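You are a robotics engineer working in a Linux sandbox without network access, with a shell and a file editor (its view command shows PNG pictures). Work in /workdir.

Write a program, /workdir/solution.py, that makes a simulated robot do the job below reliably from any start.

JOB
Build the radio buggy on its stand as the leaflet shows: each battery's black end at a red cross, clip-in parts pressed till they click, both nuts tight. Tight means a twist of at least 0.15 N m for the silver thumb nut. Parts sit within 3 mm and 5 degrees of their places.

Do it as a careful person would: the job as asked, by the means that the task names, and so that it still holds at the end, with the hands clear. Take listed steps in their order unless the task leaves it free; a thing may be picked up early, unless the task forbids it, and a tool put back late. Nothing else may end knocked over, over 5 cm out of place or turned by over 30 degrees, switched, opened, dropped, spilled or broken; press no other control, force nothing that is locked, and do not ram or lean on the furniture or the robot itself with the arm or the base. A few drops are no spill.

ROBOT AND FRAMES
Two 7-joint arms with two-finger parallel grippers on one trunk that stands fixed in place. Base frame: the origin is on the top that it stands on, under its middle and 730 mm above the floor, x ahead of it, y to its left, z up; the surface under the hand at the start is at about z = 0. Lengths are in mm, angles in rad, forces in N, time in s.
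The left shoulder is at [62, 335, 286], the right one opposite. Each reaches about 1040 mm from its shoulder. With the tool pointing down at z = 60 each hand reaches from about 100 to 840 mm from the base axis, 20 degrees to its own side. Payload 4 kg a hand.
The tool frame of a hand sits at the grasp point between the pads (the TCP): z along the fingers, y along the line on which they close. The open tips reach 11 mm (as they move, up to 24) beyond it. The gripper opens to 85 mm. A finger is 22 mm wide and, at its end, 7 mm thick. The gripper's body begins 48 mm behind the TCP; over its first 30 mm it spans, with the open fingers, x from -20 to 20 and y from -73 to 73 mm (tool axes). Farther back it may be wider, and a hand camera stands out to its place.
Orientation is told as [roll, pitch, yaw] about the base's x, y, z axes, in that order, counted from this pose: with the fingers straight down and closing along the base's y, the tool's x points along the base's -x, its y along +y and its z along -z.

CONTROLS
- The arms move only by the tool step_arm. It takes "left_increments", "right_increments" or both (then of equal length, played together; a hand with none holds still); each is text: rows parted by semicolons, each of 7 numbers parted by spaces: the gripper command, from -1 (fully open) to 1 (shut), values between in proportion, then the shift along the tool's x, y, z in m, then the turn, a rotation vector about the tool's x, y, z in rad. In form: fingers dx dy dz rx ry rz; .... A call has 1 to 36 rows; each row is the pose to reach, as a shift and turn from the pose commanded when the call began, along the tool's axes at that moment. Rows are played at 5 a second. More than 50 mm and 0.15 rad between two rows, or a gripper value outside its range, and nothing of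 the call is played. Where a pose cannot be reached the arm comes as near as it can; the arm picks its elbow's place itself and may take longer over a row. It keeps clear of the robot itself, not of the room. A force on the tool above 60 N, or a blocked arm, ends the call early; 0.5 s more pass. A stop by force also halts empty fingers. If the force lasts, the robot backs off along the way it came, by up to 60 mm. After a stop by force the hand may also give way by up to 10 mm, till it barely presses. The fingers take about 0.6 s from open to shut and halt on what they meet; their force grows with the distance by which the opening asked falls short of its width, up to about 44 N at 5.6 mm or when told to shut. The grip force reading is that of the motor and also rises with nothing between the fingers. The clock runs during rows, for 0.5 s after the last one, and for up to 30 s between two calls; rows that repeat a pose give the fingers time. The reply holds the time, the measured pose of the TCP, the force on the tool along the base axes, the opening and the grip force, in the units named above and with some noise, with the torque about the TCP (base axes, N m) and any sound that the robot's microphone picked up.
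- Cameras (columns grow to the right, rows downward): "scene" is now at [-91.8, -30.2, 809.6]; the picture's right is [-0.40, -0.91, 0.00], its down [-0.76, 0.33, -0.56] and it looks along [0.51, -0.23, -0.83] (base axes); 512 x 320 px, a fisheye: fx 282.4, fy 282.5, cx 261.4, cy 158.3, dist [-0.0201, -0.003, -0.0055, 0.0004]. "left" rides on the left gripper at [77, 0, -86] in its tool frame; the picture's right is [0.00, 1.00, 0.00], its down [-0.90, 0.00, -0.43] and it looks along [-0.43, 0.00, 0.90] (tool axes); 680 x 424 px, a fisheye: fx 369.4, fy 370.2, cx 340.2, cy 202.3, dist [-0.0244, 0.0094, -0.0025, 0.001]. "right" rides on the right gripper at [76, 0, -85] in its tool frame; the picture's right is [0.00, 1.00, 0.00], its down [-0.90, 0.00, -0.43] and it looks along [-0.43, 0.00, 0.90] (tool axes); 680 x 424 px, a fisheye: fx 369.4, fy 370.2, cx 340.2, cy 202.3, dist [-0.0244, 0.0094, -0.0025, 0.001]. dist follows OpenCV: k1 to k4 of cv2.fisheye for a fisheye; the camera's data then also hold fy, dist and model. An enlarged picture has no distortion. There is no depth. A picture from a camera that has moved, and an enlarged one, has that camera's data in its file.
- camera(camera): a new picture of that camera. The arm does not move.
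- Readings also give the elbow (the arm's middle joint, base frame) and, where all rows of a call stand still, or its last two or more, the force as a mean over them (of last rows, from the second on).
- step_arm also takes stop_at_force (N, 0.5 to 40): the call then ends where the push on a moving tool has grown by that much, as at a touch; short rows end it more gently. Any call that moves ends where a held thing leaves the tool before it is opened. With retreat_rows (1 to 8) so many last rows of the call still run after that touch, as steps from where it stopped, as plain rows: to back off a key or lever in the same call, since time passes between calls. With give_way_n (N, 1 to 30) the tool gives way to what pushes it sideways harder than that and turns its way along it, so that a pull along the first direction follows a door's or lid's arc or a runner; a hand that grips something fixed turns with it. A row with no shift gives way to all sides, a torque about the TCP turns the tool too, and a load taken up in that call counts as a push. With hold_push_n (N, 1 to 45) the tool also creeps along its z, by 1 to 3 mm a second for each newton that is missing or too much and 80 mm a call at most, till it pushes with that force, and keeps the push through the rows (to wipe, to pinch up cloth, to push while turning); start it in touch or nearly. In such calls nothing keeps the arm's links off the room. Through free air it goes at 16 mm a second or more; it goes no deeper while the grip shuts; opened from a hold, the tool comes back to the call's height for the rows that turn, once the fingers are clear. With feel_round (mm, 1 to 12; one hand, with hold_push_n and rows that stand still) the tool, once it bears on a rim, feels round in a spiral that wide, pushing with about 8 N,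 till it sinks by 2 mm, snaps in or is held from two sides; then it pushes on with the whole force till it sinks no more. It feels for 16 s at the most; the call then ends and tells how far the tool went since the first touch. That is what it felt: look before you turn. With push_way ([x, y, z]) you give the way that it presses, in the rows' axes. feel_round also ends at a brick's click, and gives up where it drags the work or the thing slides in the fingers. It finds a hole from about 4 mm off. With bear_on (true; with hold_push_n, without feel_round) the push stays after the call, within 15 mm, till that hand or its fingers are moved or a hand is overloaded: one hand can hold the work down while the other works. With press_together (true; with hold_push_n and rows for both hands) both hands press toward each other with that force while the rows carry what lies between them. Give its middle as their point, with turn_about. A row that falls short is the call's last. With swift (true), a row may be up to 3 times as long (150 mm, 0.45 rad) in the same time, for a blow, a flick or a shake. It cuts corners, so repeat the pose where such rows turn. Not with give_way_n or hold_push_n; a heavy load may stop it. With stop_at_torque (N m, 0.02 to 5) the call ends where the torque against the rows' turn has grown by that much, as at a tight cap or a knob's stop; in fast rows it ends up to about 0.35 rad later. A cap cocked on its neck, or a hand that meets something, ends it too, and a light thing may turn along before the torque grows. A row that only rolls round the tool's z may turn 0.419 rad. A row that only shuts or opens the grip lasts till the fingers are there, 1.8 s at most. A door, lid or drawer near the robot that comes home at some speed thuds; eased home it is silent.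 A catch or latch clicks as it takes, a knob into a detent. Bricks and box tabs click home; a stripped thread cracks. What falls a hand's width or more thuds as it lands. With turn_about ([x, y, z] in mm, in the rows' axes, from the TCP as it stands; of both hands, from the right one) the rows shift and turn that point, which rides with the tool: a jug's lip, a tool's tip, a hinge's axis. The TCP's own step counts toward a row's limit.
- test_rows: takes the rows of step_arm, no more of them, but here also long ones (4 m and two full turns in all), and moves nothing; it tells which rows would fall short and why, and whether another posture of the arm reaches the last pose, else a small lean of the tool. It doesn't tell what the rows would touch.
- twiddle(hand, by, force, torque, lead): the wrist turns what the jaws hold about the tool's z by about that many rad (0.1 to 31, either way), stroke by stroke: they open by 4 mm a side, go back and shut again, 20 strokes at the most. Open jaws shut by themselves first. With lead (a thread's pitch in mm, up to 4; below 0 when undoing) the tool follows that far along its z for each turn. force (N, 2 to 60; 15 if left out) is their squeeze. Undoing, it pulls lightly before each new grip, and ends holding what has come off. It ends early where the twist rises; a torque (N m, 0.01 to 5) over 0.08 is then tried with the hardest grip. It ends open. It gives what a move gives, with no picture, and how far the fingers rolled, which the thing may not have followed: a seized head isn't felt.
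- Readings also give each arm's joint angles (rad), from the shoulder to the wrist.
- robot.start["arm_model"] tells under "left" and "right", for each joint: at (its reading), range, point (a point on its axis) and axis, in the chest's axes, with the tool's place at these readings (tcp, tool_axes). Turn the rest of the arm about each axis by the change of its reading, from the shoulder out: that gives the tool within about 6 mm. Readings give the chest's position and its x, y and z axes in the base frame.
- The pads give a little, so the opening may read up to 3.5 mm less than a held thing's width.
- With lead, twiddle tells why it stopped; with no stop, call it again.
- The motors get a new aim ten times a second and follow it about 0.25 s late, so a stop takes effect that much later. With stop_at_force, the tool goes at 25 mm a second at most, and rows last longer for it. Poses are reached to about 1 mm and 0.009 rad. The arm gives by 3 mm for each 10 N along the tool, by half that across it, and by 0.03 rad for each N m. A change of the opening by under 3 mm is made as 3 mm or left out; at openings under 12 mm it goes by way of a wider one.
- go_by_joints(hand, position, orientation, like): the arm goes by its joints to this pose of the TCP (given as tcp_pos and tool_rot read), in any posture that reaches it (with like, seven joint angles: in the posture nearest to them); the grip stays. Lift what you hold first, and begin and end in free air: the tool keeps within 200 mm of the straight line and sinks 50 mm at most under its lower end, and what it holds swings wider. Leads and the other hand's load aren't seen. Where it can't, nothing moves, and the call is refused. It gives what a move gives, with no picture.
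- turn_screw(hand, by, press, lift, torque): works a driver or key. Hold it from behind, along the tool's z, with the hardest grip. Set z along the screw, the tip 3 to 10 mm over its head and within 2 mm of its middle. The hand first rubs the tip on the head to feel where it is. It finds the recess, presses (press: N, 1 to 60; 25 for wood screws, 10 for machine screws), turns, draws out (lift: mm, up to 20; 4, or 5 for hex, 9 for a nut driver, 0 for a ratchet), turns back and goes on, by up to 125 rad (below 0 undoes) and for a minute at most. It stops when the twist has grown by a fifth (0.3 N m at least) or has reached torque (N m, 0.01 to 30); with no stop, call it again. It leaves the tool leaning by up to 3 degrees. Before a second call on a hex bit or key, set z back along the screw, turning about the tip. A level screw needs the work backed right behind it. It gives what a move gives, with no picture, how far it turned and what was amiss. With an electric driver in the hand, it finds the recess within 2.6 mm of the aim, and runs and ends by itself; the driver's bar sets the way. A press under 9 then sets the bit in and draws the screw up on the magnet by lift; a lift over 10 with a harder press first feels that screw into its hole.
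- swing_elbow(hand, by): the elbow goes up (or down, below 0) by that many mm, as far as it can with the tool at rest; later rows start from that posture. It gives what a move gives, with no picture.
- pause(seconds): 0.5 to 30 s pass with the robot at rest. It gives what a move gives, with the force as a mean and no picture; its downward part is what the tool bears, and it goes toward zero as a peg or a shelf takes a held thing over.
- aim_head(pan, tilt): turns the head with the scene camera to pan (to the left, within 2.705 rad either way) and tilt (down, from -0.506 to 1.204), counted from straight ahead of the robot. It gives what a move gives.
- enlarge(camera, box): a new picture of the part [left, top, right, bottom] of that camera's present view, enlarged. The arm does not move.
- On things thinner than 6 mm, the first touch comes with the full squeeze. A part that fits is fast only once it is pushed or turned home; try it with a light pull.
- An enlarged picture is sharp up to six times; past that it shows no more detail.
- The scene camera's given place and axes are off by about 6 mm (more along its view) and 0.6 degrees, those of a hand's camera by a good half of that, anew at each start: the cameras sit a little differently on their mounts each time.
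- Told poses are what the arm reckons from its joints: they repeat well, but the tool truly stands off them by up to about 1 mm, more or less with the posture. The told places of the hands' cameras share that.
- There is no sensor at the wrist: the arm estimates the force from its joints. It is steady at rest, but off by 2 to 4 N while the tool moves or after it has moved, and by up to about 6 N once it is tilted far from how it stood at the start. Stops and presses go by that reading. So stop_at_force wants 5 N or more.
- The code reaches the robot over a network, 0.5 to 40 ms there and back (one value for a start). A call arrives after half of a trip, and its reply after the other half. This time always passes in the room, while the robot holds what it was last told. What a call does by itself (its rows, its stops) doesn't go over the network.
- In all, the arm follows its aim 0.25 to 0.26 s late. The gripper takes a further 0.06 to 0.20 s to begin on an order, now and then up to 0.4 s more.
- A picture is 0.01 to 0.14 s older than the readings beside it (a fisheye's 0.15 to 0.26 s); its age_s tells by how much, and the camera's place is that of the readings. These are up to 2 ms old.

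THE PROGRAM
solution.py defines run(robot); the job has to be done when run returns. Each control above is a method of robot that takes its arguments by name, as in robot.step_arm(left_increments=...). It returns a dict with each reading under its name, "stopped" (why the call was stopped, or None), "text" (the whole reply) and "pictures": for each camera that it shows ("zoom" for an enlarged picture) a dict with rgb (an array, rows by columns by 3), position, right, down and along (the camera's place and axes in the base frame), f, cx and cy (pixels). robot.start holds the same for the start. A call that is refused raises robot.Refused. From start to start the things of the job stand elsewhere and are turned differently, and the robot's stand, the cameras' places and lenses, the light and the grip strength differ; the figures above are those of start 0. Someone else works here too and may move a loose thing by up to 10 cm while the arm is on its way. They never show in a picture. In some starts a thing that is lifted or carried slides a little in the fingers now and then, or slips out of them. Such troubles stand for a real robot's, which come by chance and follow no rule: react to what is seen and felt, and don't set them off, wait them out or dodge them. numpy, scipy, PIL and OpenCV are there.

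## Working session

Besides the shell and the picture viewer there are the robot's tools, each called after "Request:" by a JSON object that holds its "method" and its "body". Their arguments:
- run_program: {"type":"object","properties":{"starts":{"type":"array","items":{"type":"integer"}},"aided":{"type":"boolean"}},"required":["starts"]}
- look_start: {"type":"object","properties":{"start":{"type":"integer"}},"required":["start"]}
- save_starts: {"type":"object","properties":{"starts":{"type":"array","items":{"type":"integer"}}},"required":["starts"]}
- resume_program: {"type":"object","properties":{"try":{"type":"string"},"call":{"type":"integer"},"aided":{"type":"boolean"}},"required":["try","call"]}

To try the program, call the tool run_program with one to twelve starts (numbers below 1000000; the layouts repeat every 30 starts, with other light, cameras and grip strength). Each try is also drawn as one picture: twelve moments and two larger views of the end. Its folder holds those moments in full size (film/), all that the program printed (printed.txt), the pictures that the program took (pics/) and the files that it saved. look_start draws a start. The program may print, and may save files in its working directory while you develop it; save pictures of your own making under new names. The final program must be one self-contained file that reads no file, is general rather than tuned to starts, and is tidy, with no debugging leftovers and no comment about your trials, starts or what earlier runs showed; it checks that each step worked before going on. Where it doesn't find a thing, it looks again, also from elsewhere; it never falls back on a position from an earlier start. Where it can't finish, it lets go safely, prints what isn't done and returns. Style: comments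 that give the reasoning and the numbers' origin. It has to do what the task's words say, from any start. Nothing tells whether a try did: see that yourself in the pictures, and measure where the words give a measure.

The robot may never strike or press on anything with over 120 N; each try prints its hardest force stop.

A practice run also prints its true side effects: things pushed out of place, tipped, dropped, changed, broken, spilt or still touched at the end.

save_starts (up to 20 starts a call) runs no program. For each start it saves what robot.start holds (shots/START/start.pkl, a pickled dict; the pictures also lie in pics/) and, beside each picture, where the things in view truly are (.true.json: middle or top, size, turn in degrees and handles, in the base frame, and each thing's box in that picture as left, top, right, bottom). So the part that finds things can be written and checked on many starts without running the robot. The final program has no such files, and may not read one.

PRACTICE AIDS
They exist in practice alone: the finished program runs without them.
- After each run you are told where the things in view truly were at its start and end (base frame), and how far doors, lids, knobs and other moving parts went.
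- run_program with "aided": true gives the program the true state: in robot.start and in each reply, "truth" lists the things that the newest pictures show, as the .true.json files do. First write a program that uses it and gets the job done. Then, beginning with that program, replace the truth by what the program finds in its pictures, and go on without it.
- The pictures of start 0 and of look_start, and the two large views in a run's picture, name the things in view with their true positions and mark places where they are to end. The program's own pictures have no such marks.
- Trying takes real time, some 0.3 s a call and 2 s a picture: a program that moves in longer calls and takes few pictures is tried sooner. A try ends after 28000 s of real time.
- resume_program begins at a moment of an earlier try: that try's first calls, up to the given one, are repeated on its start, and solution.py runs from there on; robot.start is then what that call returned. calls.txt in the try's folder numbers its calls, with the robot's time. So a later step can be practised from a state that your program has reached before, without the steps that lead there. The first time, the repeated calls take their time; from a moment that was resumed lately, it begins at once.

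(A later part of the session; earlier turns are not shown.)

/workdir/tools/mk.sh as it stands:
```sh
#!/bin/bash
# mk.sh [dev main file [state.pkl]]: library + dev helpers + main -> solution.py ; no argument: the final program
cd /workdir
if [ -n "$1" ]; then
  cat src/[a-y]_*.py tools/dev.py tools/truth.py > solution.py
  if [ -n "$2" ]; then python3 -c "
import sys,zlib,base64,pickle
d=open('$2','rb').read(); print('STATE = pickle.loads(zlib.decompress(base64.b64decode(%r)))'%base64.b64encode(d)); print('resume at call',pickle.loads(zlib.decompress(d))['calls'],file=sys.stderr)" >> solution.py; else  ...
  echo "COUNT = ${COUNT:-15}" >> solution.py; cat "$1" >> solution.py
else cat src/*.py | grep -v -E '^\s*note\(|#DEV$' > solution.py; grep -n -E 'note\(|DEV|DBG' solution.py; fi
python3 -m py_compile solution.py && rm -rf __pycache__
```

```bash
cd /workdir; head -c 29000 src/h_build.py
```

```text
# ---------------------------------------------------------------- the work

class Step:
    """A part's place in the chassis' frame.

    entry: the height over that place from which it has to be well in line. rest: how high over it it comes to rest
    before it is pressed or screwed home; tilt: how askew it may be until then.
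    let_go: the height at which the fingers leave it, where they have no room further down.
    """

    def __init__(self, kind, place, entry, clips=True, rest=1.2, tilt=0.13, let_go=0):
        self.kind, self.place, self.entry, self.clips = kind, place, entry, clips
        self.rest, self.tilt, self.let_go = rest, tilt, let_go

    def goal(self, chassis):
        """The part's pose when the fingers leave it."""
        return shift(self.let_go * Z) @ chassis.pose @ self.place


def leaflet_steps(battery_yaws):
    return [
        Step(MOTOR, shift(-66, -6.5, 13), 4),
        Step(REAR_AXLE, shift(AXLES[0], 0, 13), 10, clips=False, rest=0),
        Step(COVER, shift(-76, 0, 0), 25),
        Step(FRONT_AXLE, shift(AXLES[1], 0, 13), 9, clips=False, rest=0),
        Step(CLAMP, shift(AXLES[1], 0, 0), 6),
        *(Step(BATTERY, shift(BAY_MIDDLE, y, 7) @ turn(Z * yaw), 12, rest=4, tilt=0.35, let_go=7 if y else 12.5)
          for y, yaw in zip(BAYS, battery_yaws)),
        Step(BUMPER, shift(110, 0, 0), 11),
        Step(RECEIVER, shift(38, 0, 0), 5),
        Step(BODY, shift(0, 0, 32), 16, clips=False, rest=0),
        *(Step(NUT, shift(x, 0, 35), 14, clips=False, rest=4.5, tilt=0.2) for x in POSTS),
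        Step(AERIAL, shift(-76, 13, 35.6), 9),
        Step(WING, shift(-110.4, 0, 0), 35)]


def battery_yaws(view, chassis):
    """For each bay, the turn that brings a battery's black end to the red cross."""
    def redness(x, y):
        tone = tones(sample(view.log, view.pixels(carry(chassis.pose, [(x, y, 0) + 3 * BALL * (1, 1, 0)]))))
        return tone[..., 1].mean()
    note('crosses', [(round(float(redness(BAY_MIDDLE + 16, y)), 2), round(float(redness(BAY_MIDDLE - 16, y)), 2)) for y in BAYS], view=view)
    return [0 if redness(BAY_MIDDLE + 16, y) > redness(BAY_MIDDLE - 16, y) else np.pi for y in BAYS]


CLIP_FORCE = 27     # N; the stiffest clips need about 20
NUT_TORQUE = 0.3    # N m; twice what is asked, as the wrist feels the twist only to about 0.1
PITCH = 0.8         # of the M5 posts


class Builder:
    def __init__(self, robot):
        self.session = Session(robot)
        self.hands = [Hand(self.session, name) for name in ('left', 'right')]
        self.room = Room(self.hands)
        self.lookout = Lookout(self.session, self.room)
        self.steps = leaflet_steps([0] * len(BAYS))     # those still to do
        self.held = None        # the plan by which a hand holds a part
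        self.tried = False      # whether the present part has been to its place
        self.turned = 0.0       # how far it has been screwed down since
        self.detours = 0        # how often something has been put down or pushed for its sake
        self.doubts = []        # what could not be made sure of
        self.lost = None        # a part that has slipped out of the hand
        self.last_seen = None   # where to begin looking for a part that has gone

    @property
    def wanted(self):
        return [step.kind for step in self.steps]

    def prepare(self):
        lookout, room = self.lookout, self.room
        for pan in (0, -0.3, 0.3):
            try:
                lookout.get_bearings(pan)
                break
            except Trouble as trouble:
                print(f'getting the bearings: {trouble}')
        else:
            raise Hopeless('the chassis is not to be found')
        self.steps = leaflet_steps(battery_yaws(lookout.look_down(room.chassis.pose[:3, 3], 70).views[0], room.chassis))
        self.last_seen = room.chassis.middle
        lookout.search(self.wanted, self.wanted, self.last_seen)

    def do_next(self):
        """Fits the next part; whatever goes wrong, it begins again with a look at how things are."""
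        room, step = self.room, self.steps[0]
        room.misses, room.dead_ends, self.session.sounds = [], [], []
        self.tried, self.turned, self.detours = False, 0.0, 0
        for _ in range(14):
            try:
                part = self.locate(step)
                # A battery may have fallen into another bay; they can be filled in any order.
                step = next((other for other in self.steps if other.kind is step.kind and self.sits(part, other)), self.steps[0])
                sitting = self.sits(part, step)
                if not sitting:
                    self.bring(part, step)
                self.fasten(part, step, sitting)
                break
            except (Trouble, self.session.robot.Refused) as trouble:
                print(f'{step.kind.name}: {trouble}')
                note('TROUBLE', step.kind.name, trouble)
                self.recover()
        else:
            raise Trouble(f'the {step.kind.name} could not be fitted')
        # From now on it is a piece of the buggy.
        room.chassis = Thing(Solid(room.chassis.solid.pieces + moved(step.place, part.solid.pieces)), room.chassis.pose)
        self.steps.remove(step)
        for other in self.steps:
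            if other.kind is step.kind:     # beside the middle battery, the fingers have as little room as in its bay
                other.let_go = max(other.let_go, step.let_go)
        room.parts = [other for other in room.parts if other is not part and other.kind in self.wanted]

    # ------------------------------------------------------------ taking

    def locate(self, step):
        """A part for this step, as it lies now."""
        room, kind = self.room, step.kind
        place = room.chassis.pose @ step.place
        guesses = [Part(kind, shift(step.rest * Z) @ place)] if self.tried else []
        family = [other for other in dict.fromkeys(self.wanted) if other.family is kind.family]
        if self.lost:
            # Even if there is another like it: it may have fallen on the buggy.
            like = [part.kind for part in (self.lost, *room.parts) if part.kind.family is self.lost.kind.family]
            self.lost = None
            self.lookout.search(like, self.wanted, self.last_seen, 0, guesses, thorough=True)
        # The lamp's glare may hide a part from one side, so the looks change their slant.
        for k, slant in enumerate((0, 0.3, 0.55, 0, 0.55)):
            self.lookout.search(family, self.wanted, self.last_seen, slant, guesses, thorough=k > 1 or self.tried)
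            known = [part for part in room.parts if part.kind.family is kind.family]
            for part in sorted(known, key=lambda part: (part.kind is not kind, np.linalg.norm(part.middle - place[:3, 3]))):
                self.last_seen = part.middle
                part = self.lookout.inspect(part, kind, self.wanted, slant, guesses)
                if part is not None:
                    return part
        raise Hopeless(f'the {kind.name} is nowhere to be seen')

    def sits(self, part, step):
        """Whether the part is so near its place that it only has to be fastened."""
        place = self.room.chassis.pose @ step.place
        pose = part.pose_like(place)
        off = (pose - place)[:3, 3]
        return np.linalg.norm(off[:2]) < 3 and abs(off[2]) < step.rest + 4 and apart(pose, place)[1] < step.tilt

    def bring(self, part, step):
        """Takes the part, by way of the table if need be, and sets it into its place."""
        room = self.room
        raised, fitted = Thing(part.solid, shift(8 * Z) @ part.pose), Thing(part.solid, room.chassis.pose @ step.place)
        # In the way is what lies on it, and what it would come down on or shut in, as the wheels stand out over the table.
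        for other in room.parts:
            skin = carry(other.pose, other.solid.skin(4))
            on_top = other.middle[2] > part.middle[2] and raised.clearance(skin).min() < -1
            if other is not part and (on_top or fitted.clearance(skin, 40).min() < 30):
                self.clear_away(other)
        hand = None     # that already stands before the part
        for _ in range(6):
            plan, direct = plan_next(room, part, step.goal(room.chassis), hand)
            if plan is None:
                for other in room.touching(part, 25):
                    if other in room.parts and other.kind is not part.kind:
                        self.clear_away(other)
                self.shove(part)
                raise Trouble('there was no way to grip it')
            note('plan', part.kind.name, plan.hand.name, plan.cost, direct, *(np.arccos(-(pose @ plan.grip)[2, 2] * 0.99999) for pose in (plan.start, plan.goal)), plan.hold.axis)
            hand = plan.hand
            if self.approach(plan):
                self.grasp(plan)
                if direct:
                    return self.put_in(plan, step)
                self.put_down(plan)
                hand = None
        raise Trouble('it cannot be brought to its place')

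    def clear_away(self, other):
        """Moves a part that is in the way to a free spot, after which things have to be looked at again."""
        room, kind = self.room, other.kind
        other = self.lookout.inspect(other, kind, self.wanted)
        if other is not None:
            step = next(step for step in self.steps if step.kind is kind)
            plan = plan_stopover(Site(room, other, other.pose), Site(room, other, step.goal(room.chassis)))
            if plan is None:
                self.shove(other)
            elif self.approach(plan):
                self.grasp(plan)
                self.put_down(plan)
        raise Trouble(f'the {kind.name} was in the way')

    def shove(self, part):
        """Pushes a part that cannot be gripped sideways with shut fingers, so that it comes to lie otherwise."""
        room = self.room
        self.count_detour()
        hand, joints, start, end = plan_shove(room, part)
        room.make_way(hand)
        room.set_gap(hand, 0)
        room.travel(hand, joints)
        room.misses.append(start)
        # Much more than this would tip the chassis out of its stand.
        if not hand.feel(start, 6, speed=25):
            hand.feel(end, 7)
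        note('shoved', start[:3, 3], end[:3, 3], hand.pose[:3, 3], hand.read('ft_force'))
        hand.slide(between(hand.pose, start, 0.1) @ shift(-50 * Z), speed=60)

    def count_detour(self):
        self.detours += 1
        if self.detours > 8:
            raise Hopeless(f'moving things about brings the {self.steps[0].kind.name} no nearer to its place')

    def approach(self, plan):
        """Brings the hand before the part and looks at it; tells whether the plan still holds."""
        room, hand, part = self.room, plan.hand, plan.part
        room.make_way(hand)
        part.pose = plan.start
        gap = min(FULL_GAP, plan.hold.width + plan.opening)
        planned = part.pose @ plan.grip
        # It counts as a miss until the part is in the hand.
        room.misses.append(planned)
        joints, _ = room.posture(hand, [planned @ shift(-BACK_OFF * Z), planned, shift(40 * Z) @ planned], round(gap), margin=6, care=0.3)
        if joints is None:
            raise Trouble('it is out of reach')
        room.set_gap(hand, gap)
        room.travel(hand, joints)
        view = hand.look(part.outline(20))
        support = fit([view], part, room.things, lying_doubt(part, 3, 0.05), (5, 2.5, 1.2, 0.6))
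        tool = part.pose @ plan.grip
        distance, angle = apart(tool, planned)
        room_left = free_depth(tool, room.skin_near(part.middle, but=part), (round(plan.hold.gap), round(gap)), 0.7)
        note('approach', support, distance, angle, room_left, view=view, things=[part])
        if support < 0.5:
            raise Trouble('it does not lie as it did')
        room.misses.pop()
        return distance < 20 and angle < 0.2 and room_left > -0.5

    def grasp(self, plan):
        hand, part = plan.hand, plan.part
        tool, gap = part.pose @ plan.grip, hand.asked_gap
        hand.slide(tool @ shift(-28 * Z))
        met = hand.feel(tool, 12, speed=25)
        if not met:
            hand.set_gap(0)
        note('grasp', met, hand.gap, plan.hold.width, (inv(tool) @ hand.pose)[:3, 3], hand.read('ft_force'))
        if met or not plan.hold.least_gap < hand.gap < plan.hold.width + 1.5:
            self.room.misses.append(tool)
            hand.set_gap(gap)
            hand.slide(tool @ shift(-BACK_OFF * Z))
            raise Trouble('the fingers met something' if met else 'the fingers missed it')
        # The fingers have centred it between them.
        centre = carry(inv(hand.pose) @ part.pose, np.eye(3)[plan.hold.axis] * np.mean(plan.hold.span))
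        plan.grip = inv(part.pose) @ hand.pose @ shift(centre[1] * Y)
        self.held = plan
        hand.slide(shift(40 * Z) @ hand.pose)
        self.check_grip(plan)

    def check_held(self, plan):
        plan.part.pose = plan.hand.pose @ inv(plan.grip)
        if plan.hand.gap < plan.hold.least_gap:
            raise Trouble('it has slipped out')

    def check_grip(self, plan, also=(), suspect=False):
        """Measures how the part sits in the fingers, in a picture that takes in these points too; returns that.

        suspect: there is reason to think that it has slid.
        """
        self.check_held(plan)
        hand, part, hold = plan.hand, plan.part, plan.hold
        view = hand.look(np.vstack([part.outline(8), *also]))
        solid = part.solid
        if hold.squash:
            solid = Solid(moved(np.diag(1 + np.eye(4)[hold.axis] * (hand.gap / hold.width - 1)), solid.pieces))
        others = [thing for thing in self.room.things if thing is not part]
        # Between flat pads it can only slide in their plane, and turn in it. One view tells that turn badly,
        # so a larger change is believed only where it fits clearly better.
        spins = part.kind.round_about is not None and abs(part.kind.round_about[hold.axis]) > 0.9
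        before, support = part.pose, fit([view], Thing(solid, part.pose), others, np.ones(6), ())
        supports = [support]  #DEV
        for slide, twist, reach, gain in ((0.7, 0.006, (3,), 0.04), (2, 0.05, (5, 2.5), 0.04), (6, 0.2, (12, 6, 3), 0.04 if suspect else 0.12)):
            held = Thing(solid, before)
            better = fit([view], held, others, (slide, 0.3, slide, 0.006, 0.001 if spins else twist, 0.006), (*reach, 1.2, 0.6), hand.pose)
            supports.append(better)  #DEV
            if better > support + gain:
                support, part.pose = better, held.pose
        note('in hand', np.round(supports, 2), hand.pose[:3, :3].T @ (part.middle - carry(before, part.solid.middle)), np.degrees(rotvec(inv(hand.pose) @ part.pose @ plan.grip)), view=view, things=[Thing(solid, part.pose)])
        if support < 0.45:
            raise Trouble('it cannot be made out between the fingers')
        plan.grip = inv(part.pose) @ hand.pose
        return view

    # ------------------------------------------------------------ putting

    def carry_over(self, plan, height):
        hand, load = plan.hand, (plan.part, plan.grip)
        tool = plan.goal @ plan.grip
        joints, _ = self.room.posture(hand, [shift(height * Z) @ tool, tool], round(hand.gap), load, margin=6, care=0.3)
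        if joints is None:
            raise Trouble('its place is out of reach')
        self.room.travel(hand, joints, load)

    def let_go(self, plan):
        hand = plan.hand
        plan.part.pose = hand.pose @ inv(plan.grip)
        self.held, self.last_seen = None, plan.part.middle
        hand.set_gap(max(hand.gap, plan.hold.width) + LET_GO)
        hand.slide(hand.pose @ shift(-BACK_OFF * Z), speed=80)

    def put_down(self, plan):
        self.carry_over(plan, 25)
        self.check_grip(plan)
        plan.hand.slide(shift(5 * Z) @ plan.goal @ plan.grip)
        plan.hand.feel(shift(-0.3 * Z) @ plan.goal @ plan.grip, 6)
        self.let_go(plan)
        plan.part.pose = plan.goal
        self.count_detour()

    def recover(self):
        """Gets the hands empty: a part that is still held goes back to the table as it was picked up."""
        room, plan = self.room, self.held
        if plan is None:
            return
        hand, part = plan.hand, plan.part
        room.misses.append(plan.start @ plan.grip)
        lying = shift(-carry(plan.start, part.solid.middle) * (1, 1, 0) - carry(plan.start, part.solid.corners)[:, 2].min() * Z) @ plan.start
        spots = [shift(spot) @ lying for spot in free_spots(room, part)]
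        for plan.goal in [plan.start] * bool(room.level(plan.start[:3, 3]) < DECK - 8) + [spot for spot in spots if has_room(room, part, spot)]:
            try:
                self.check_held(plan)
                if room.spare(hand, hand.joints[None], round(hand.gap), (part, plan.grip))[0] < 8:
                    hand.slide(shift(35 * Z) @ hand.pose, speed=60)
                self.carry_over(plan, 30)
                break
            except Trouble:
                continue
        if hand.gap > plan.hold.least_gap:
            hand.feel(shift(-hand.pose[2, 3] * Z) @ hand.pose, 6, speed=25)
            self.let_go(plan)
        else:
            self.held, self.last_seen, self.lost = None, part.middle, part
            room.parts.remove(part)
            hand.slide(shift(40 * Z) @ hand.pose, speed=80)

    def buggy_in(self, view, part, pieces=()):
        """The buggy as this view shows it. The errors of arm and camera are in that, and drop out against the part's.

        pieces: those of the part, where it counts as a piece of the buggy.
        """
        room = self.room
        seen = Thing(Solid([*room.chassis.solid.pieces, *pieces]), room.chassis.pose)
        others = [thing for thing in room.things[1:] if not (pieces and thing is part)]
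        # The arm is off by a millimetre or so, and the chassis can turn by half a degree in its stand.
        support = fit([view], seen, others, (1.2, 1.2, 0.4, 0.002, 0.002, 0.01))
        note('buggy', support, (inv(room.chassis.pose) @ seen.pose)[:3, 3], np.degrees(rotvec(inv(room.chassis.pose) @ seen.pose)[2]), view=view, things=[seen, part])
        return Thing(room.chassis.solid, seen.pose if support > 0.4 else room.chassis.pose)

    def line_up(self, plan, step, again):
        """Holds the part just over its place; returns the tool's pose that seats it."""
        room, hand, part = self.room, plan.hand, plan.part
        place = shift(-step.let_go * Z) @ inv(room.chassis.pose) @ plan.goal
        goal = room.chassis.pose @ place
        for height in (8, 5, 5, 5):
            hand.slide(shift((step.entry + height) * Z) @ goal @ plan.grip)
            view = self.check_grip(plan, [Thing(part.solid, goal).outline(25)], suspect=again)
            goal = self.buggy_in(view, part).pose @ place
            off = (part.pose - goal)[:3, 3]
            note('line up', off, np.degrees(rotvec(part.pose @ inv(goal))))
            if np.linalg.norm(off[:2]) < 2.5 and apart(part.pose_like(goal), goal)[1] < 0.012 + 0.3 / part.solid.radius:
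                break
        # Small turns are not followed well, so the rest of the way is a pure shift.
        tool = frame(*hand.aim[:3, :3].T, hand.pose[:3, 3] - off)
        if free_depth(shift(step.let_go * Z) @ tool, room.skin_near(tool[:3, 3], but=part), [round(hand.gap)], 0) < -3:
            raise Trouble('it has slid so that the fingers have no room')
        return tool

    @property
    def clicked(self):
        return self.session.sounds.count('snap') > self.session.sounds.count('pop')

    def put_in(self, plan, step):
        hand = plan.hand
        self.carry_over(plan, step.entry + 22 - step.let_go)
        push, self.tried, self.turned = step.clips and plan.hold.firm and not step.let_go, True, 0.0
        for attempt in range(3):
            tool = self.line_up(plan, step, again=attempt > 0)
            hand.slide(shift((step.entry + 2) * Z) @ tool)
            met = hand.feel(shift((step.let_go - 2) * Z) @ tool, 8)
            self.check_held(plan)

            def caught():
                return hand.pose[2, 3] - tool[2, 3] > max(step.rest, step.let_go) + 3.5

            note('down', met, hand.pose[:3, 3] - tool[:3, 3], hand.read('ft_force'))
            down = (-hand.pose[2, :3]).tolist()
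            if attempt and met and (push or caught()):
                hand.play([hand.aim] * 6, hold_push_n=CLIP_FORCE if push else 9, push_way=down, feel_round=3)
                note('felt round', hand.pose[:3, 3] - tool[:3, 3], hand.read('ft_force'))
            elif push and not caught():
                hand.play([hand.aim] * 10, hold_push_n=CLIP_FORCE, push_way=down)
                note('pushed', hand.pose[:3, 3] - tool[:3, 3], hand.read('ft_force'))
            if self.clicked or not caught() and (not push or attempt):
                # The arm is a spring: it would jump as the fingers open. Drawing back all the way could unclip the part.
                hand.slide(shift(-1.2 * Z * push) @ hand.pose)
                return self.let_go(plan)
        raise Trouble('it does not go into its place')

    # ------------------------------------------------------------ fastening

    def check_place(self, hand, part, step):
        """Makes sure that the part stands in its place; returns its pose as this hand sees it."""
        room = self.room
        height = 0 if self.clicked else max(0, step.rest - self.turned * PITCH / (2 * np.pi))
        place = shift(height * Z) @ step.place
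        part.pose = room.chassis.pose @ place
        view = hand.look(part.outline(20))
        # One view mixes up height and sideways shift. So buggy and part are first fitted as one,
        # and the part counts as out of place only if it fits clearly better elsewhere.
        seen = self.buggy_in(view, part, moved(place, part.solid.pieces))
        others = [seen, *(thing for thing in room.things[1:] if thing is not part)]
        there, elsewhere = (Thing(part.solid, seen.pose @ place) for _ in range(2))
        support = fit([view], there, others, (0.4, 0.4, 0.8, 0.01, 0.01, 0.01), (1.5, 1, 0.6))
        rival = fit([view], elsewhere, others, (3, 3, 2, 0.06, 0.06, 0.06), (6, 3, 1.5, 0.6))
        note('placed', support, (inv(seen.pose) @ there.pose - place)[:3, 3], rival, height, view=view, things=[there])
        if support < max(0.55, rival - 0.2):
            raise Trouble('it is not in its place')
        return there.pose

    def fasten(self, part, step, seen):
        """Presses or screws home a part that has been set in its place, and checks it. seen: it has just been seen to sit there."""
        hand = min(self.hands, key=lambda hand: np.linalg.norm(hand.pose[:3, 3] - part.middle))
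        if step.kind is NUT:
            hand = self.screw(hand, part, step)
        for force in (CLIP_FORCE, 40, 40):
            if step.clips and not self.clicked:
                if not seen:
                    self.check_place(hand, part, step)
                hand, seen = self.press(hand, part, step, force), False
        self.check_place(hand, part, step)
        # Pulling at it to find out would lift the chassis off its stand.
        if step.clips and not self.clicked:
            self.doubts.append(f'the {step.kind.name} is pressed into its place, but no click was heard')

    def press(self, hand, part, step, force):
        """Presses on the part's top with shut fingers; returns the hand that did."""
        room = self.room
        top = carry(room.chassis.pose @ step.place, Z * (200 - part.solid.cast(200 * Z, -Z[None])[0][0]))
        skin, found = room.skin_near(top, but=part), []
        for other, yaw in itertools.product(self.hands, STEPS[::2]):
            tool = frame(*(room.chassis.pose @ turn(Z * yaw) @ TOOL_DOWN)[:3, :3].T, top + tip_reach(0) * Z)
            free = free_depth(tool, skin, [0], 1.0)
            joints, cost = room.posture(other, [shift(30 * Z) @ tool, tool], 0, like=other.joints) if free > 0.5 else (None, 0)
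            if joints is not None:
                found.append((cost + 5 * (other is not hand) - min(free, 5) / 3, len(found), other, joints, tool))
        if not found:
            raise Trouble('no finger can get at it')
        _, _, hand, joints, tool = min(found)
        room.make_way(hand)
        room.set_gap(hand, 0)
        room.travel(hand, joints)
        hand.feel(shift(-3 * Z) @ tool, 6, speed=25)
        hand.play([hand.aim] * 10, hold_push_n=force)
        note('pressed', force, hand.pose[:3, 3] - tool[:3, 3], hand.read('ft_force'))
        hand.slide(shift(45 * Z) @ tool)
        return hand

    def screw(self, hand, part, step):
        """Twiddles a nut tight; returns the hand that did."""
        room, tight = self.room, 0
        # The fingers take the top 9 mm of it, which keeps them over the cabin as they turn.
        grip = shift(0, 0, 19 + tip_reach(26)) @ TOOL_DOWN
        over = shift(35 * Z) @ room.chassis.pose @ step.place @ grip
        found = [(cost + 1.5 * (other is not hand), k, other, joints) for k, (other, yaw) in enumerate(itertools.product(self.hands, STEPS[::6]))
                 for joints, cost in [room.posture(other, [over @ turn(Z * yaw)], 40)] if joints is not None]
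        if not found:
            raise Trouble('no hand can stand upright over it')
        _, _, hand, joints = min(found)
        joints[6] = 0       # the wrist then has room for strokes either way
        room.make_way(hand)
        for _ in range(8):
            room.set_gap(hand, 38)
            room.travel(hand, joints)
            tool = frame(*hand.aim[:3, :3].T, (self.check_place(hand, part, step) @ grip)[:3, 3])
            if hand.feel(tool, 12, speed=25):
                hand.slide(shift(35 * Z) @ hand.pose)
                raise Trouble('the fingers met something')
            text = self.session.call('twiddle', hand=hand.name, by=31, force=15, torque=NUT_TORQUE, lead=PITCH)['text']
            hand.aim, hand.asked_gap = hand.pose, hand.gap
            self.turned += sum(map(float, re.findall(r'fingers rolled: ([\d.]+)', text)))
            note('twiddled', hand.pose[:3, 3] - tool[:3, 3], hand.gap, hand.joints)
            hand.slide(shift(35 * Z) @ hand.pose)
            # A nut that is really tight stops a second try as well.
            tight = tight + 1 if 'rose to the torque' in text else 0
            if tight == 2:
                return hand
        raise Trouble('it does not get tight')
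```

```bash
cd /workdir; tail -c +29001 src/h_build.py
```

```text
(no output)
```

```bash
cd /workdir; cp solution.py /tmp/solution_dev042.py; mkdir -p /tmp/src042 && cp src/*.py /tmp/src042/; tools/mk.sh; wc solution.py; awk 'length>120' solution.py | wc -l; awk 'length>130' solution.py | wc -l; awk 'length>140' solution.py | wc -l; python3 -c "import black" ; python3 -c "import pyflakes"; python3 -c "import yapf"; python3 -c "import autopep8"; python3 --version; cat tools/main_dev.py; cat tools/dev.py; nproc
```

```text
  2394  16553 130466 solution.py
85
33
9
Python 3.13.15

def run(robot):
    log(str([(k, resource.getrlimit(getattr(resource, k))) for k in ("RLIMIT_AS", "RLIMIT_CPU", "RLIMIT_DATA", "RLIMIT_FSIZE")])) if DBG else None
    try:
        if STATE is None:
            b = Builder(Counting(robot)); DEV.room = b.room
            b.prepare()
            note('parts', len(b.room.parts))
            checkpoint(b, '0')
        else:
            b = restore(robot, STATE)
        for _ in range(COUNT):
            if b.steps:
                b.do_next(); checkpoint(b, str(15 - len(b.steps)))
        if COUNT and not b.steps: b.lookout.park(); print('built')
    except Exception:
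        log(traceback.format_exc()); print(traceback.format_exc()[-150:])


import faulthandler, resource; faulthandler.enable(open('fault.txt', 'w'))
import json, pickle, base64, zlib, time, traceback
np.set_printoptions(suppress=True, precision=2, linewidth=200)
KINDS_BY_NAME = {k.name: k for k in (MOTOR, REAR_AXLE, FRONT_AXLE, COVER, CLAMP, BATTERY, BUMPER, RECEIVER, BODY, NUT, WING, AERIAL)}
class DEV: born = time.time(); cpu = 0; took = 0; calls = 0; notes = 0; clock = 0; robot = None; quiet = False
def keep(name, view, hand=None, **extra):
    cv2.imwrite(name + '.png', view.rgb[..., ::-1])
    T = view.told
    d = dict(position=T[:3, 3].tolist(), right=T[:3, 0].tolist(), down=T[:3, 1].tolist(), along=T[:3, 2].tolist(), f=view.f,
             cx=view.centre[0] + 0.5, cy=view.centre[1] + 0.5, mount=view.mount.offset.tolist(), **extra)
    if hand is not None: d.update(arm=hand.name, tool=hand.pose.tolist(), gap=hand.gap)
    json.dump(d, open(name + '.json', 'w'))
def odd(r):
    known = ('time_s', 'left_', 'right_', 'chest', 'head pan', 'left joints allow', 'right joints allow')
    return ' | '.join(l for l in r['text'].split('\n') if l.strip() and not l.startswith(known))
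def log(text):
    with open('log.txt', 'a') as f: f.write(text + '\n')
def solid_name(s):
    for k, v in globals().items():
        if v is s: return k
        if isinstance(v, Kind) and v.solid is s: return k + '.solid'
    return [(c.astype('float32'), p) for c, p in s.pieces]
DBG = 0
def note(*items, view=None, things=(), top=None):
    items = ['%s(%d,%d,%d)%.2f' % (i.kind.name.split()[-1 if 'axle' not in i.kind.name else 0], *i.middle, i.support) if isinstance(i, Part) else i for i in items]
    text = ' '.join('%.2f' % i if isinstance(i, (float, np.floating)) else str(i) for i in items)
    if view is not None:
        name = 'n%04d' % DEV.calls
        DEV.notes += 1
        cover = [(t.solid.pieces, t.pose) for t in view.cover]
        pickle.dump(dict(jpg=cv2.imencode(".jpg", view.rgb, [1, 97])[1], told=view.told, f=view.f, centre=view.centre, mount=view.mount.offset, cover=cover,
                         things=[(solid_name(t.solid), t.pose) for t in things], room=[(solid_name(t.solid), t.pose) for t in DEV.room.things], text=text, top=top, table=DEV.room.table), open(name + '_%d.pkl' % DEV.notes, 'wb'))
    log('%4d %6.1f  %s' % (DEV.calls, DEV.clock, text))
class Counting:
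    def __init__(self, robot, start=None): self._r = robot; self.start = start or robot.start; self.Refused = robot.Refused; self.last = robot.start
    def __getattr__(self, name):
        def call(**a):
            if time.time() - DEV.born > 4500: raise RuntimeError('dev time limit')
            spent = min(30, time.process_time() - DEV.cpu)
            try: r = getattr(self._r, name)(**a)
            except self.Refused as e:
                h = a.get('hand', 'left'); log('REFUSED %s %s %s from %s %s' % (name, e, {k: np.round(v, 2) if isinstance(v, list) else str(v)[:80] for k, v in a.items()}, DEV.room.hands[0].session.reading[h + '_tcp_pos'], DEV.room.hands[0].session.reading[h + '_joint angles'])); raise
            DEV.cpu = time.process_time(); DEV.took = r.get('time_s', DEV.clock) - DEV.clock - spent
            DEV.calls += 1; DEV.clock = r.get('time_s', DEV.clock); self.last = r
            if name != 'enlarge' and (odd(r) or r.get('stopped')): log('%4d %6.1f    <%s> %s' % (DEV.calls, DEV.clock, name, odd(r)[:400]))
            return r
        return call
def checkpoint(b, tag):
    b.session.call('pause', seconds=0.5)
    room = b.room
    state = dict(calls=DEV.calls, tag=tag, start=b.session.robot.start, hands=[(h.mount.offset, h.mount.gains, h.asked_gap, h.resting) for h in b.hands],
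                 chassis=room.chassis.pose, racks=[(solid_name(t.solid), t.pose) for t in room.racks], furniture=[(solid_name(t.solid), t.pose) for t in room.furniture[1:]],
                 parts=[(p.kind.name, p.pose) for p in room.parts], table=room.table, left=len(b.steps), last=b.last_seen)
    state['start'] = {k: v for k, v in state['start'].items() if k != 'truth'}
    state['start']['pictures'] = {k: {**v, 'rgb': np.zeros_like(v['rgb'])} for k, v in state['start']['pictures'].items()}
    open('state_%s.pkl' % tag, 'wb').write(zlib.compress(pickle.dumps(state)))
    log('CHECKPOINT %s call %d cpu %.0f mem %d' % (tag, DEV.calls, time.process_time(), resource.getrusage(resource.RUSAGE_SELF).ru_maxrss / 1000))
def unname(s): return eval(s) if isinstance(s, str) else Solid([(np.array(c, float), p) for c, p in s])
def restore(robot, state):
    b = Builder(Counting(robot, state['start'])); b.session.reading = robot.start; DEV.calls = state['calls']; room = DEV.room = b.room
    for h, (m, gains, g, r) in zip(b.hands, state['hands']): h.mount.offset, h.mount.gains, h.asked_gap, h.resting = m, gains, g, r; h.aim = h.pose
    done = len(b.steps) - state['left']
    room.chassis = Thing(Solid(CHASSIS.pieces + [p for s in b.steps[:done] for p in moved(s.place, s.kind.solid.pieces)]) if done else CHASSIS, state['chassis'])
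    del b.steps[:done]
    room.racks = [Thing(unname(s), p) for s, p in state['racks']]
    room.furniture += [Thing(unname(s), p) for s, p in state['furniture']]
    room.parts = [Part(KINDS_BY_NAME[n], p) for n, p in state['parts']]
    room.table, b.last_seen = state['table'], state['last']
    return b
2
  File "<string>", line 1, in <module>
    import black
ModuleNotFoundError: No module named 'black'
Traceback (most recent call last):
  File "<string>", line 1, in <module>
    import pyflakes
ModuleNotFoundError: No module named 'pyflakes'
Traceback (most recent call last):
  File "<string>", line 1, in <module>
    import yapf
ModuleNotFoundError: No module named 'yapf'
Traceback (most recent call last):
  File "<string>", line 1, in <module>
    import autopep8
ModuleNotFoundError: No module named 'autopep8'
```

```bash
cd /workdir; sed -i 's/^def DROPS(dice).*/def DROPS(dice): return {**{int(k): 1 for k in dice.choice(5, 2, replace=False)}, int(dice.choice([10, 14])): 1}/' tools/main_fault.py; tail -1 tools/main_fault.py; tools/mk.sh tools/main_fault.py
```

```text
def DROPS(dice): return {**{int(k): 1 for k in dice.choice(5, 2, replace=False)}, int(dice.choice([10, 14])): 1}
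```

Request:
{"method": "run_program", "body": {"starts": [41,77,31,32]}}

```text
start 41: the program ran to its end; ended at 2167 s after 838 calls; force stops 44, the hardest at 89 N; side effects: none; picture: runs/043_start41/film.png
truly, at the start (base frame, mm): geared rear axle middle [207.0, 131.0, 24.0], turned -80.0 degrees; plain front axle middle [295.0, 261.0, 24.0], turned -106.0 degrees; buggy body middle [240.0, -361.0, 16.0], turned -60.0 degrees; toy motor middle [146.0, 259.0, 8.0], turned 11.0 degrees; gearbox cover middle [459.0, 332.0, 14.0], turned -4.0 degrees; axle clamp middle [181.0, 334.0, 11.0], turned 113.0 degrees; orange battery middle [440.0, 250.0, 17.0], turned 0.0 degrees; orange battery middle [382.0, 94.0, 7.0], turned -18.0 degrees; orange battery middle [324.0, 170.0, 7.0], turned -180.0 degrees; radio receiver middle [362.0, -329.0, 9.0], turned -149.0 degrees; buggy bumper middle [396.0, -41.0, 7.0], turned -86.0 degrees; silver thumb nut middle [423.0, -155.0, 14.0], turned -149.0 degrees; silver thumb nut middle [630.0, -344.0, 14.0], turned 92.0 degrees; buggy aerial middle [450.0, -345.0, 58.0], turned -90.0 degrees; buggy wing middle [208.0, -149.0, 12.0], turned 173.0 degrees; buggy leaflet middle [600.0, -90.0, 133.0], turned -84.0 degrees
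truly, at the end (base frame, mm): geared rear axle middle [344.0, -132.0, 50.0], turned -143.0 degrees; plain front axle middle [272.0, -288.0, 24.0], turned -44.0 degrees; buggy body middle [231.0, -372.0, 16.0], turned -51.0 degrees; toy motor middle [330.0, -141.0, 49.0], turned -140.0 degrees; gearbox cover middle [339.0, -136.0, 50.0], turned 40.0 degrees; axle clamp middle [154.0, -151.0, 11.0], turned -58.0 degrees; orange battery middle [440.0, 250.0, 17.0], turned 0.0 degrees; orange battery middle [382.0, 94.0, 7.0], turned -18.0 degrees; orange battery middle [324.0, 170.0, 7.0], turned -180.0 degrees; radio receiver middle [362.0, -329.0, 9.0], turned -149.0 degrees; buggy bumper middle [396.0, -41.0, 7.0], turned -86.0 degrees; silver thumb nut middle [423.0, -155.0, 14.0], turned -149.0 degrees; silver thumb nut middle [630.0, -344.0, 14.0], turned 92.0 degrees; buggy aerial middle [450.0, -345.0, 58.0], turned -90.0 degrees; buggy wing middle [160.0, -10.0, 12.0], turned -165.0 degrees; buggy chassis middle [281.0, -184.0, 58.0], turned -140.0 degrees
motor: it has slipped out
front axle: the wing was in the way
axle clamp: it has slipped out
axle clamp: it cannot be made out between the fingers
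axle clamp: it cannot be made out between the fingers
axle clamp: it cannot be made out between the fingers
axle clamp: it does not go into its place
axle clamp: it does not go into its place
axle clamp: it does not go into its place
axle clamp: it has slid so that the fingers have no room
axle clamp: it has slid so that the fingers have no room
axle clamp: it has slid so that the fingers have no room
axle clamp: it has slid so that the fingers have no room
axle clamp: it has slid so that the fingers have no room
axle clamp: it has slid so that the fingers have no room
axle clamp: it has slid so that the fingers have no room
GIVEN UP axle clamp
tion.py", line 2024, in do_next
    raise Trouble(f'the {step.kind.name} could not be fitted')
<run_path>.Trouble: the axle clamp could not be fitted

start 77: the program ran to its end; ended at 2625 s after 894 calls; force stops 1, the hardest at 66 N; side effects: none; picture: runs/043_start77/film.png
truly, at the start (base frame, mm): geared rear axle middle [235.0, 28.0, 24.0], turned -80.0 degrees; plain front axle middle [127.0, 150.0, 24.0], turned -91.0 degrees; buggy body middle [143.0, -479.0, 16.0], turned -90.0 degrees; toy motor middle [51.0, 249.0, 8.0], turned -49.0 degrees; gearbox cover middle [214.0, 363.0, 14.0], turned -64.0 degrees; axle clamp middle [410.0, 291.0, 11.0], turned 74.0 degrees; orange battery middle [247.0, 116.0, 7.0], turned 126.0 degrees; orange battery middle [367.0, 10.0, 13.0], turned 88.0 degrees; orange battery middle [310.0, -126.0, 7.0], turned -169.0 degrees; radio receiver middle [291.0, -230.0, 9.0], turned 122.0 degrees; buggy bumper middle [-48.0, -341.0, 7.0], turned -168.0 degrees; silver thumb nut middle [340.0, -382.0, 24.0], turned 86.0 degrees; silver thumb nut middle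 [480.0, -479.0, 14.0], turned 63.0 degrees; buggy aerial middle [350.0, -445.0, 58.0], turned -90.0 degrees; buggy wing middle [284.0, -472.0, 12.0], turned 170.0 degrees; buggy leaflet middle [502.0, -189.0, 133.0], turned -88.0 degrees
truly, at the end (base frame, mm): geared rear axle middle [212.0, -67.0, 45.0], turned -91.0 degrees; plain front axle middle [209.0, -231.0, 45.0], turned -91.0 degrees; buggy body middle [210.0, -159.0, 68.0], turned -91.0 degrees; toy motor middle [209.0, -83.0, 45.0], turned -89.0 degrees; gearbox cover middle [210.0, -74.0, 46.0], turned 90.0 degrees; axle clamp middle [210.0, -232.0, 44.0], turned -90.0 degrees; orange battery middle [210.0, -142.0, 39.0], turned -90.0 degrees; orange battery middle [228.0, -142.0, 39.0], turned -91.0 degrees; orange battery middle [192.0, -142.0, 39.0], turned -90.0 degrees; radio receiver middle [210.0, -188.0, 41.0], turned 90.0 degrees; silver thumb nut middle [211.0, -106.0, 81.0], turned -57.0 degrees; silver thumb nut middle [210.0, -210.0, 81.0], turned -143.0 degrees; buggy aerial middle [225.0, -74.0, 114.0], turned -13.0 degrees; buggy wing middle [211.0, -39.0, 65.0], turned -91.0 degrees
getting the bearings: it found no way there; nothing moved
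rear axle: it has slipped out
gearbox cover: it has slipped out
front axle: the receiver was in the way
bumper: stopped (right hand): the held thing left the tool; the commanded pose is now the measured one
wing: it has slipped out
wing: stopped (left hand): the force on the tool passed its limit at 66 N (the readings are from after the stop); the commanded pose is now the measured one
built

start 31: the program ran to its end; ended at 2421 s after 844 calls; force stops 0; side effects: none; picture: runs/043_start31/film.png
truly, at the start (base frame, mm): geared rear axle middle [198.0, 87.0, 24.0], turned -101.0 degrees; plain front axle middle [281.0, 329.0, 24.0], turned -82.0 degrees; buggy body middle [202.0, -174.0, 16.0], turned -75.0 degrees; toy motor middle [236.0, 431.0, 8.0], turned 20.0 degrees; gearbox cover middle [504.0, 425.0, 14.0], turned -129.0 degrees; axle clamp middle [366.0, 420.0, 11.0], turned -1.0 degrees; orange battery middle [420.0, 295.0, 19.0], turned 55.0 degrees; orange battery middle [539.0, 218.0, 7.0], turned 101.0 degrees; orange battery middle [451.0, 178.0, 17.0], turned 30.0 degrees; radio receiver middle [237.0, -345.0, 9.0], turned -63.0 degrees; buggy bumper middle [310.0, -374.0, 7.0], turned -10.0 degrees; silver thumb nut middle [454.0, -123.0, 14.0], turned 90.0 degrees; silver thumb nut middle [300.0, -291.0, 14.0], turned 162.0 degrees; buggy aerial middle [450.0, -295.0, 58.0], turned -90.0 degrees; buggy wing middle [525.0, -399.0, 12.0], turned -47.0 degrees; buggy leaflet middle [614.0, -45.0, 133.0], turned -91.0 degrees
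truly, at the end (base frame, mm): geared rear axle middle [311.0, 82.0, 45.0], turned -91.0 degrees; plain front axle middle [310.0, -82.0, 45.0], turned 89.0 degrees; buggy body middle [311.0, -9.0, 68.0], turned -90.0 degrees; toy motor middle [309.0, 66.0, 45.0], turned 89.0 degrees; gearbox cover middle [311.0, 76.0, 47.0], turned 90.0 degrees; axle clamp middle [309.0, -82.0, 44.0], turned -91.0 degrees; orange battery middle [310.0, 8.0, 39.0], turned -91.0 degrees; orange battery middle [328.0, 8.0, 39.0], turned -91.0 degrees; orange battery middle [292.0, 8.0, 39.0], turned -90.0 degrees; buggy bumper middle [309.0, -115.0, 39.0], turned -90.0 degrees; silver thumb nut middle [310.0, 44.0, 81.0], turned -82.0 degrees; silver thumb nut middle [310.0, -60.0, 81.0], turned 27.0 degrees; buggy aerial middle [324.0, 76.0, 114.0], turned -69.0 degrees; buggy wing middle [311.0, 110.0, 65.0], turned -90.0 degrees
motor: it has slipped out
front axle: it has slipped out
front axle: the bumper was in the way
battery: stopped (left hand): the held thing left the tool; the commanded pose is now the measured one
thumb nut: stopped (left hand): the held thing left the tool; the commanded pose is now the measured one
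wing: it has slipped out
wing: it has slid so that the fingers have no room
built

start 32: the program ran to its end; ended at 2023 s after 672 calls; force stops 0; side effects: none; picture: runs/043_start32/film.png
truly, at the start (base frame, mm): geared rear axle middle [235.0, 72.0, 24.0], turned -92.0 degrees; plain front axle middle [279.0, 155.0, 24.0], turned -89.0 degrees; buggy body middle [179.0, -165.0, 16.0], turned -89.0 degrees; toy motor middle [97.0, -107.0, 8.0], turned 20.0 degrees; gearbox cover middle [178.0, 253.0, 14.0], turned 155.0 degrees; axle clamp middle [525.0, 252.0, 11.0], turned -174.0 degrees; orange battery middle [327.0, 257.0, 7.0], turned -62.0 degrees; orange battery middle [338.0, 57.0, 7.0], turned -23.0 degrees; orange battery middle [417.0, 49.0, 18.0], turned -156.0 degrees; radio receiver middle [421.0, -74.0, 9.0], turned -161.0 degrees; buggy bumper middle [251.0, -339.0, 7.0], turned -81.0 degrees; silver thumb nut middle [384.0, -312.0, 14.0], turned -138.0 degrees; silver thumb nut middle [327.0, -349.0, 14.0], turned 160.0 degrees; buggy aerial middle [450.0, -445.0, 58.0], turned -90.0 degrees; buggy wing middle [431.0, -571.0, 12.0], turned 105.0 degrees; buggy leaflet middle [588.0, -45.0, 133.0], turned -91.0 degrees
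truly, at the end (base frame, mm): geared rear axle middle [310.0, -67.0, 45.0], turned 90.0 degrees; plain front axle middle [310.0, -231.0, 45.0], turned -90.0 degrees; buggy body middle [309.0, -159.0, 68.0], turned -90.0 degrees; toy motor middle [308.0, -83.0, 45.0], turned -90.0 degrees; gearbox cover middle [309.0, -74.0, 47.0], turned 90.0 degrees; axle clamp middle [310.0, -232.0, 44.0], turned -90.0 degrees; orange battery middle [310.0, -142.0, 39.0], turned -90.0 degrees; orange battery middle [292.0, -142.0, 39.0], turned -89.0 degrees; orange battery middle [328.0, -142.0, 39.0], turned -90.0 degrees; radio receiver middle [310.0, -188.0, 41.0], turned 90.0 degrees; buggy bumper middle [310.0, -264.0, 39.0], turned -90.0 degrees; silver thumb nut middle [310.0, -106.0, 81.0], turned 83.0 degrees; silver thumb nut middle [310.0, -210.0, 81.0], turned 25.0 degrees; buggy aerial middle [322.0, -74.0, 114.0], turned 106.0 degrees; buggy wing middle [309.0, -39.0, 65.0], turned -90.0 degrees
motor: it does not lie as it did
rear axle: it has slipped out
gearbox cover: it has slipped out
wing: it has slipped out
built
```

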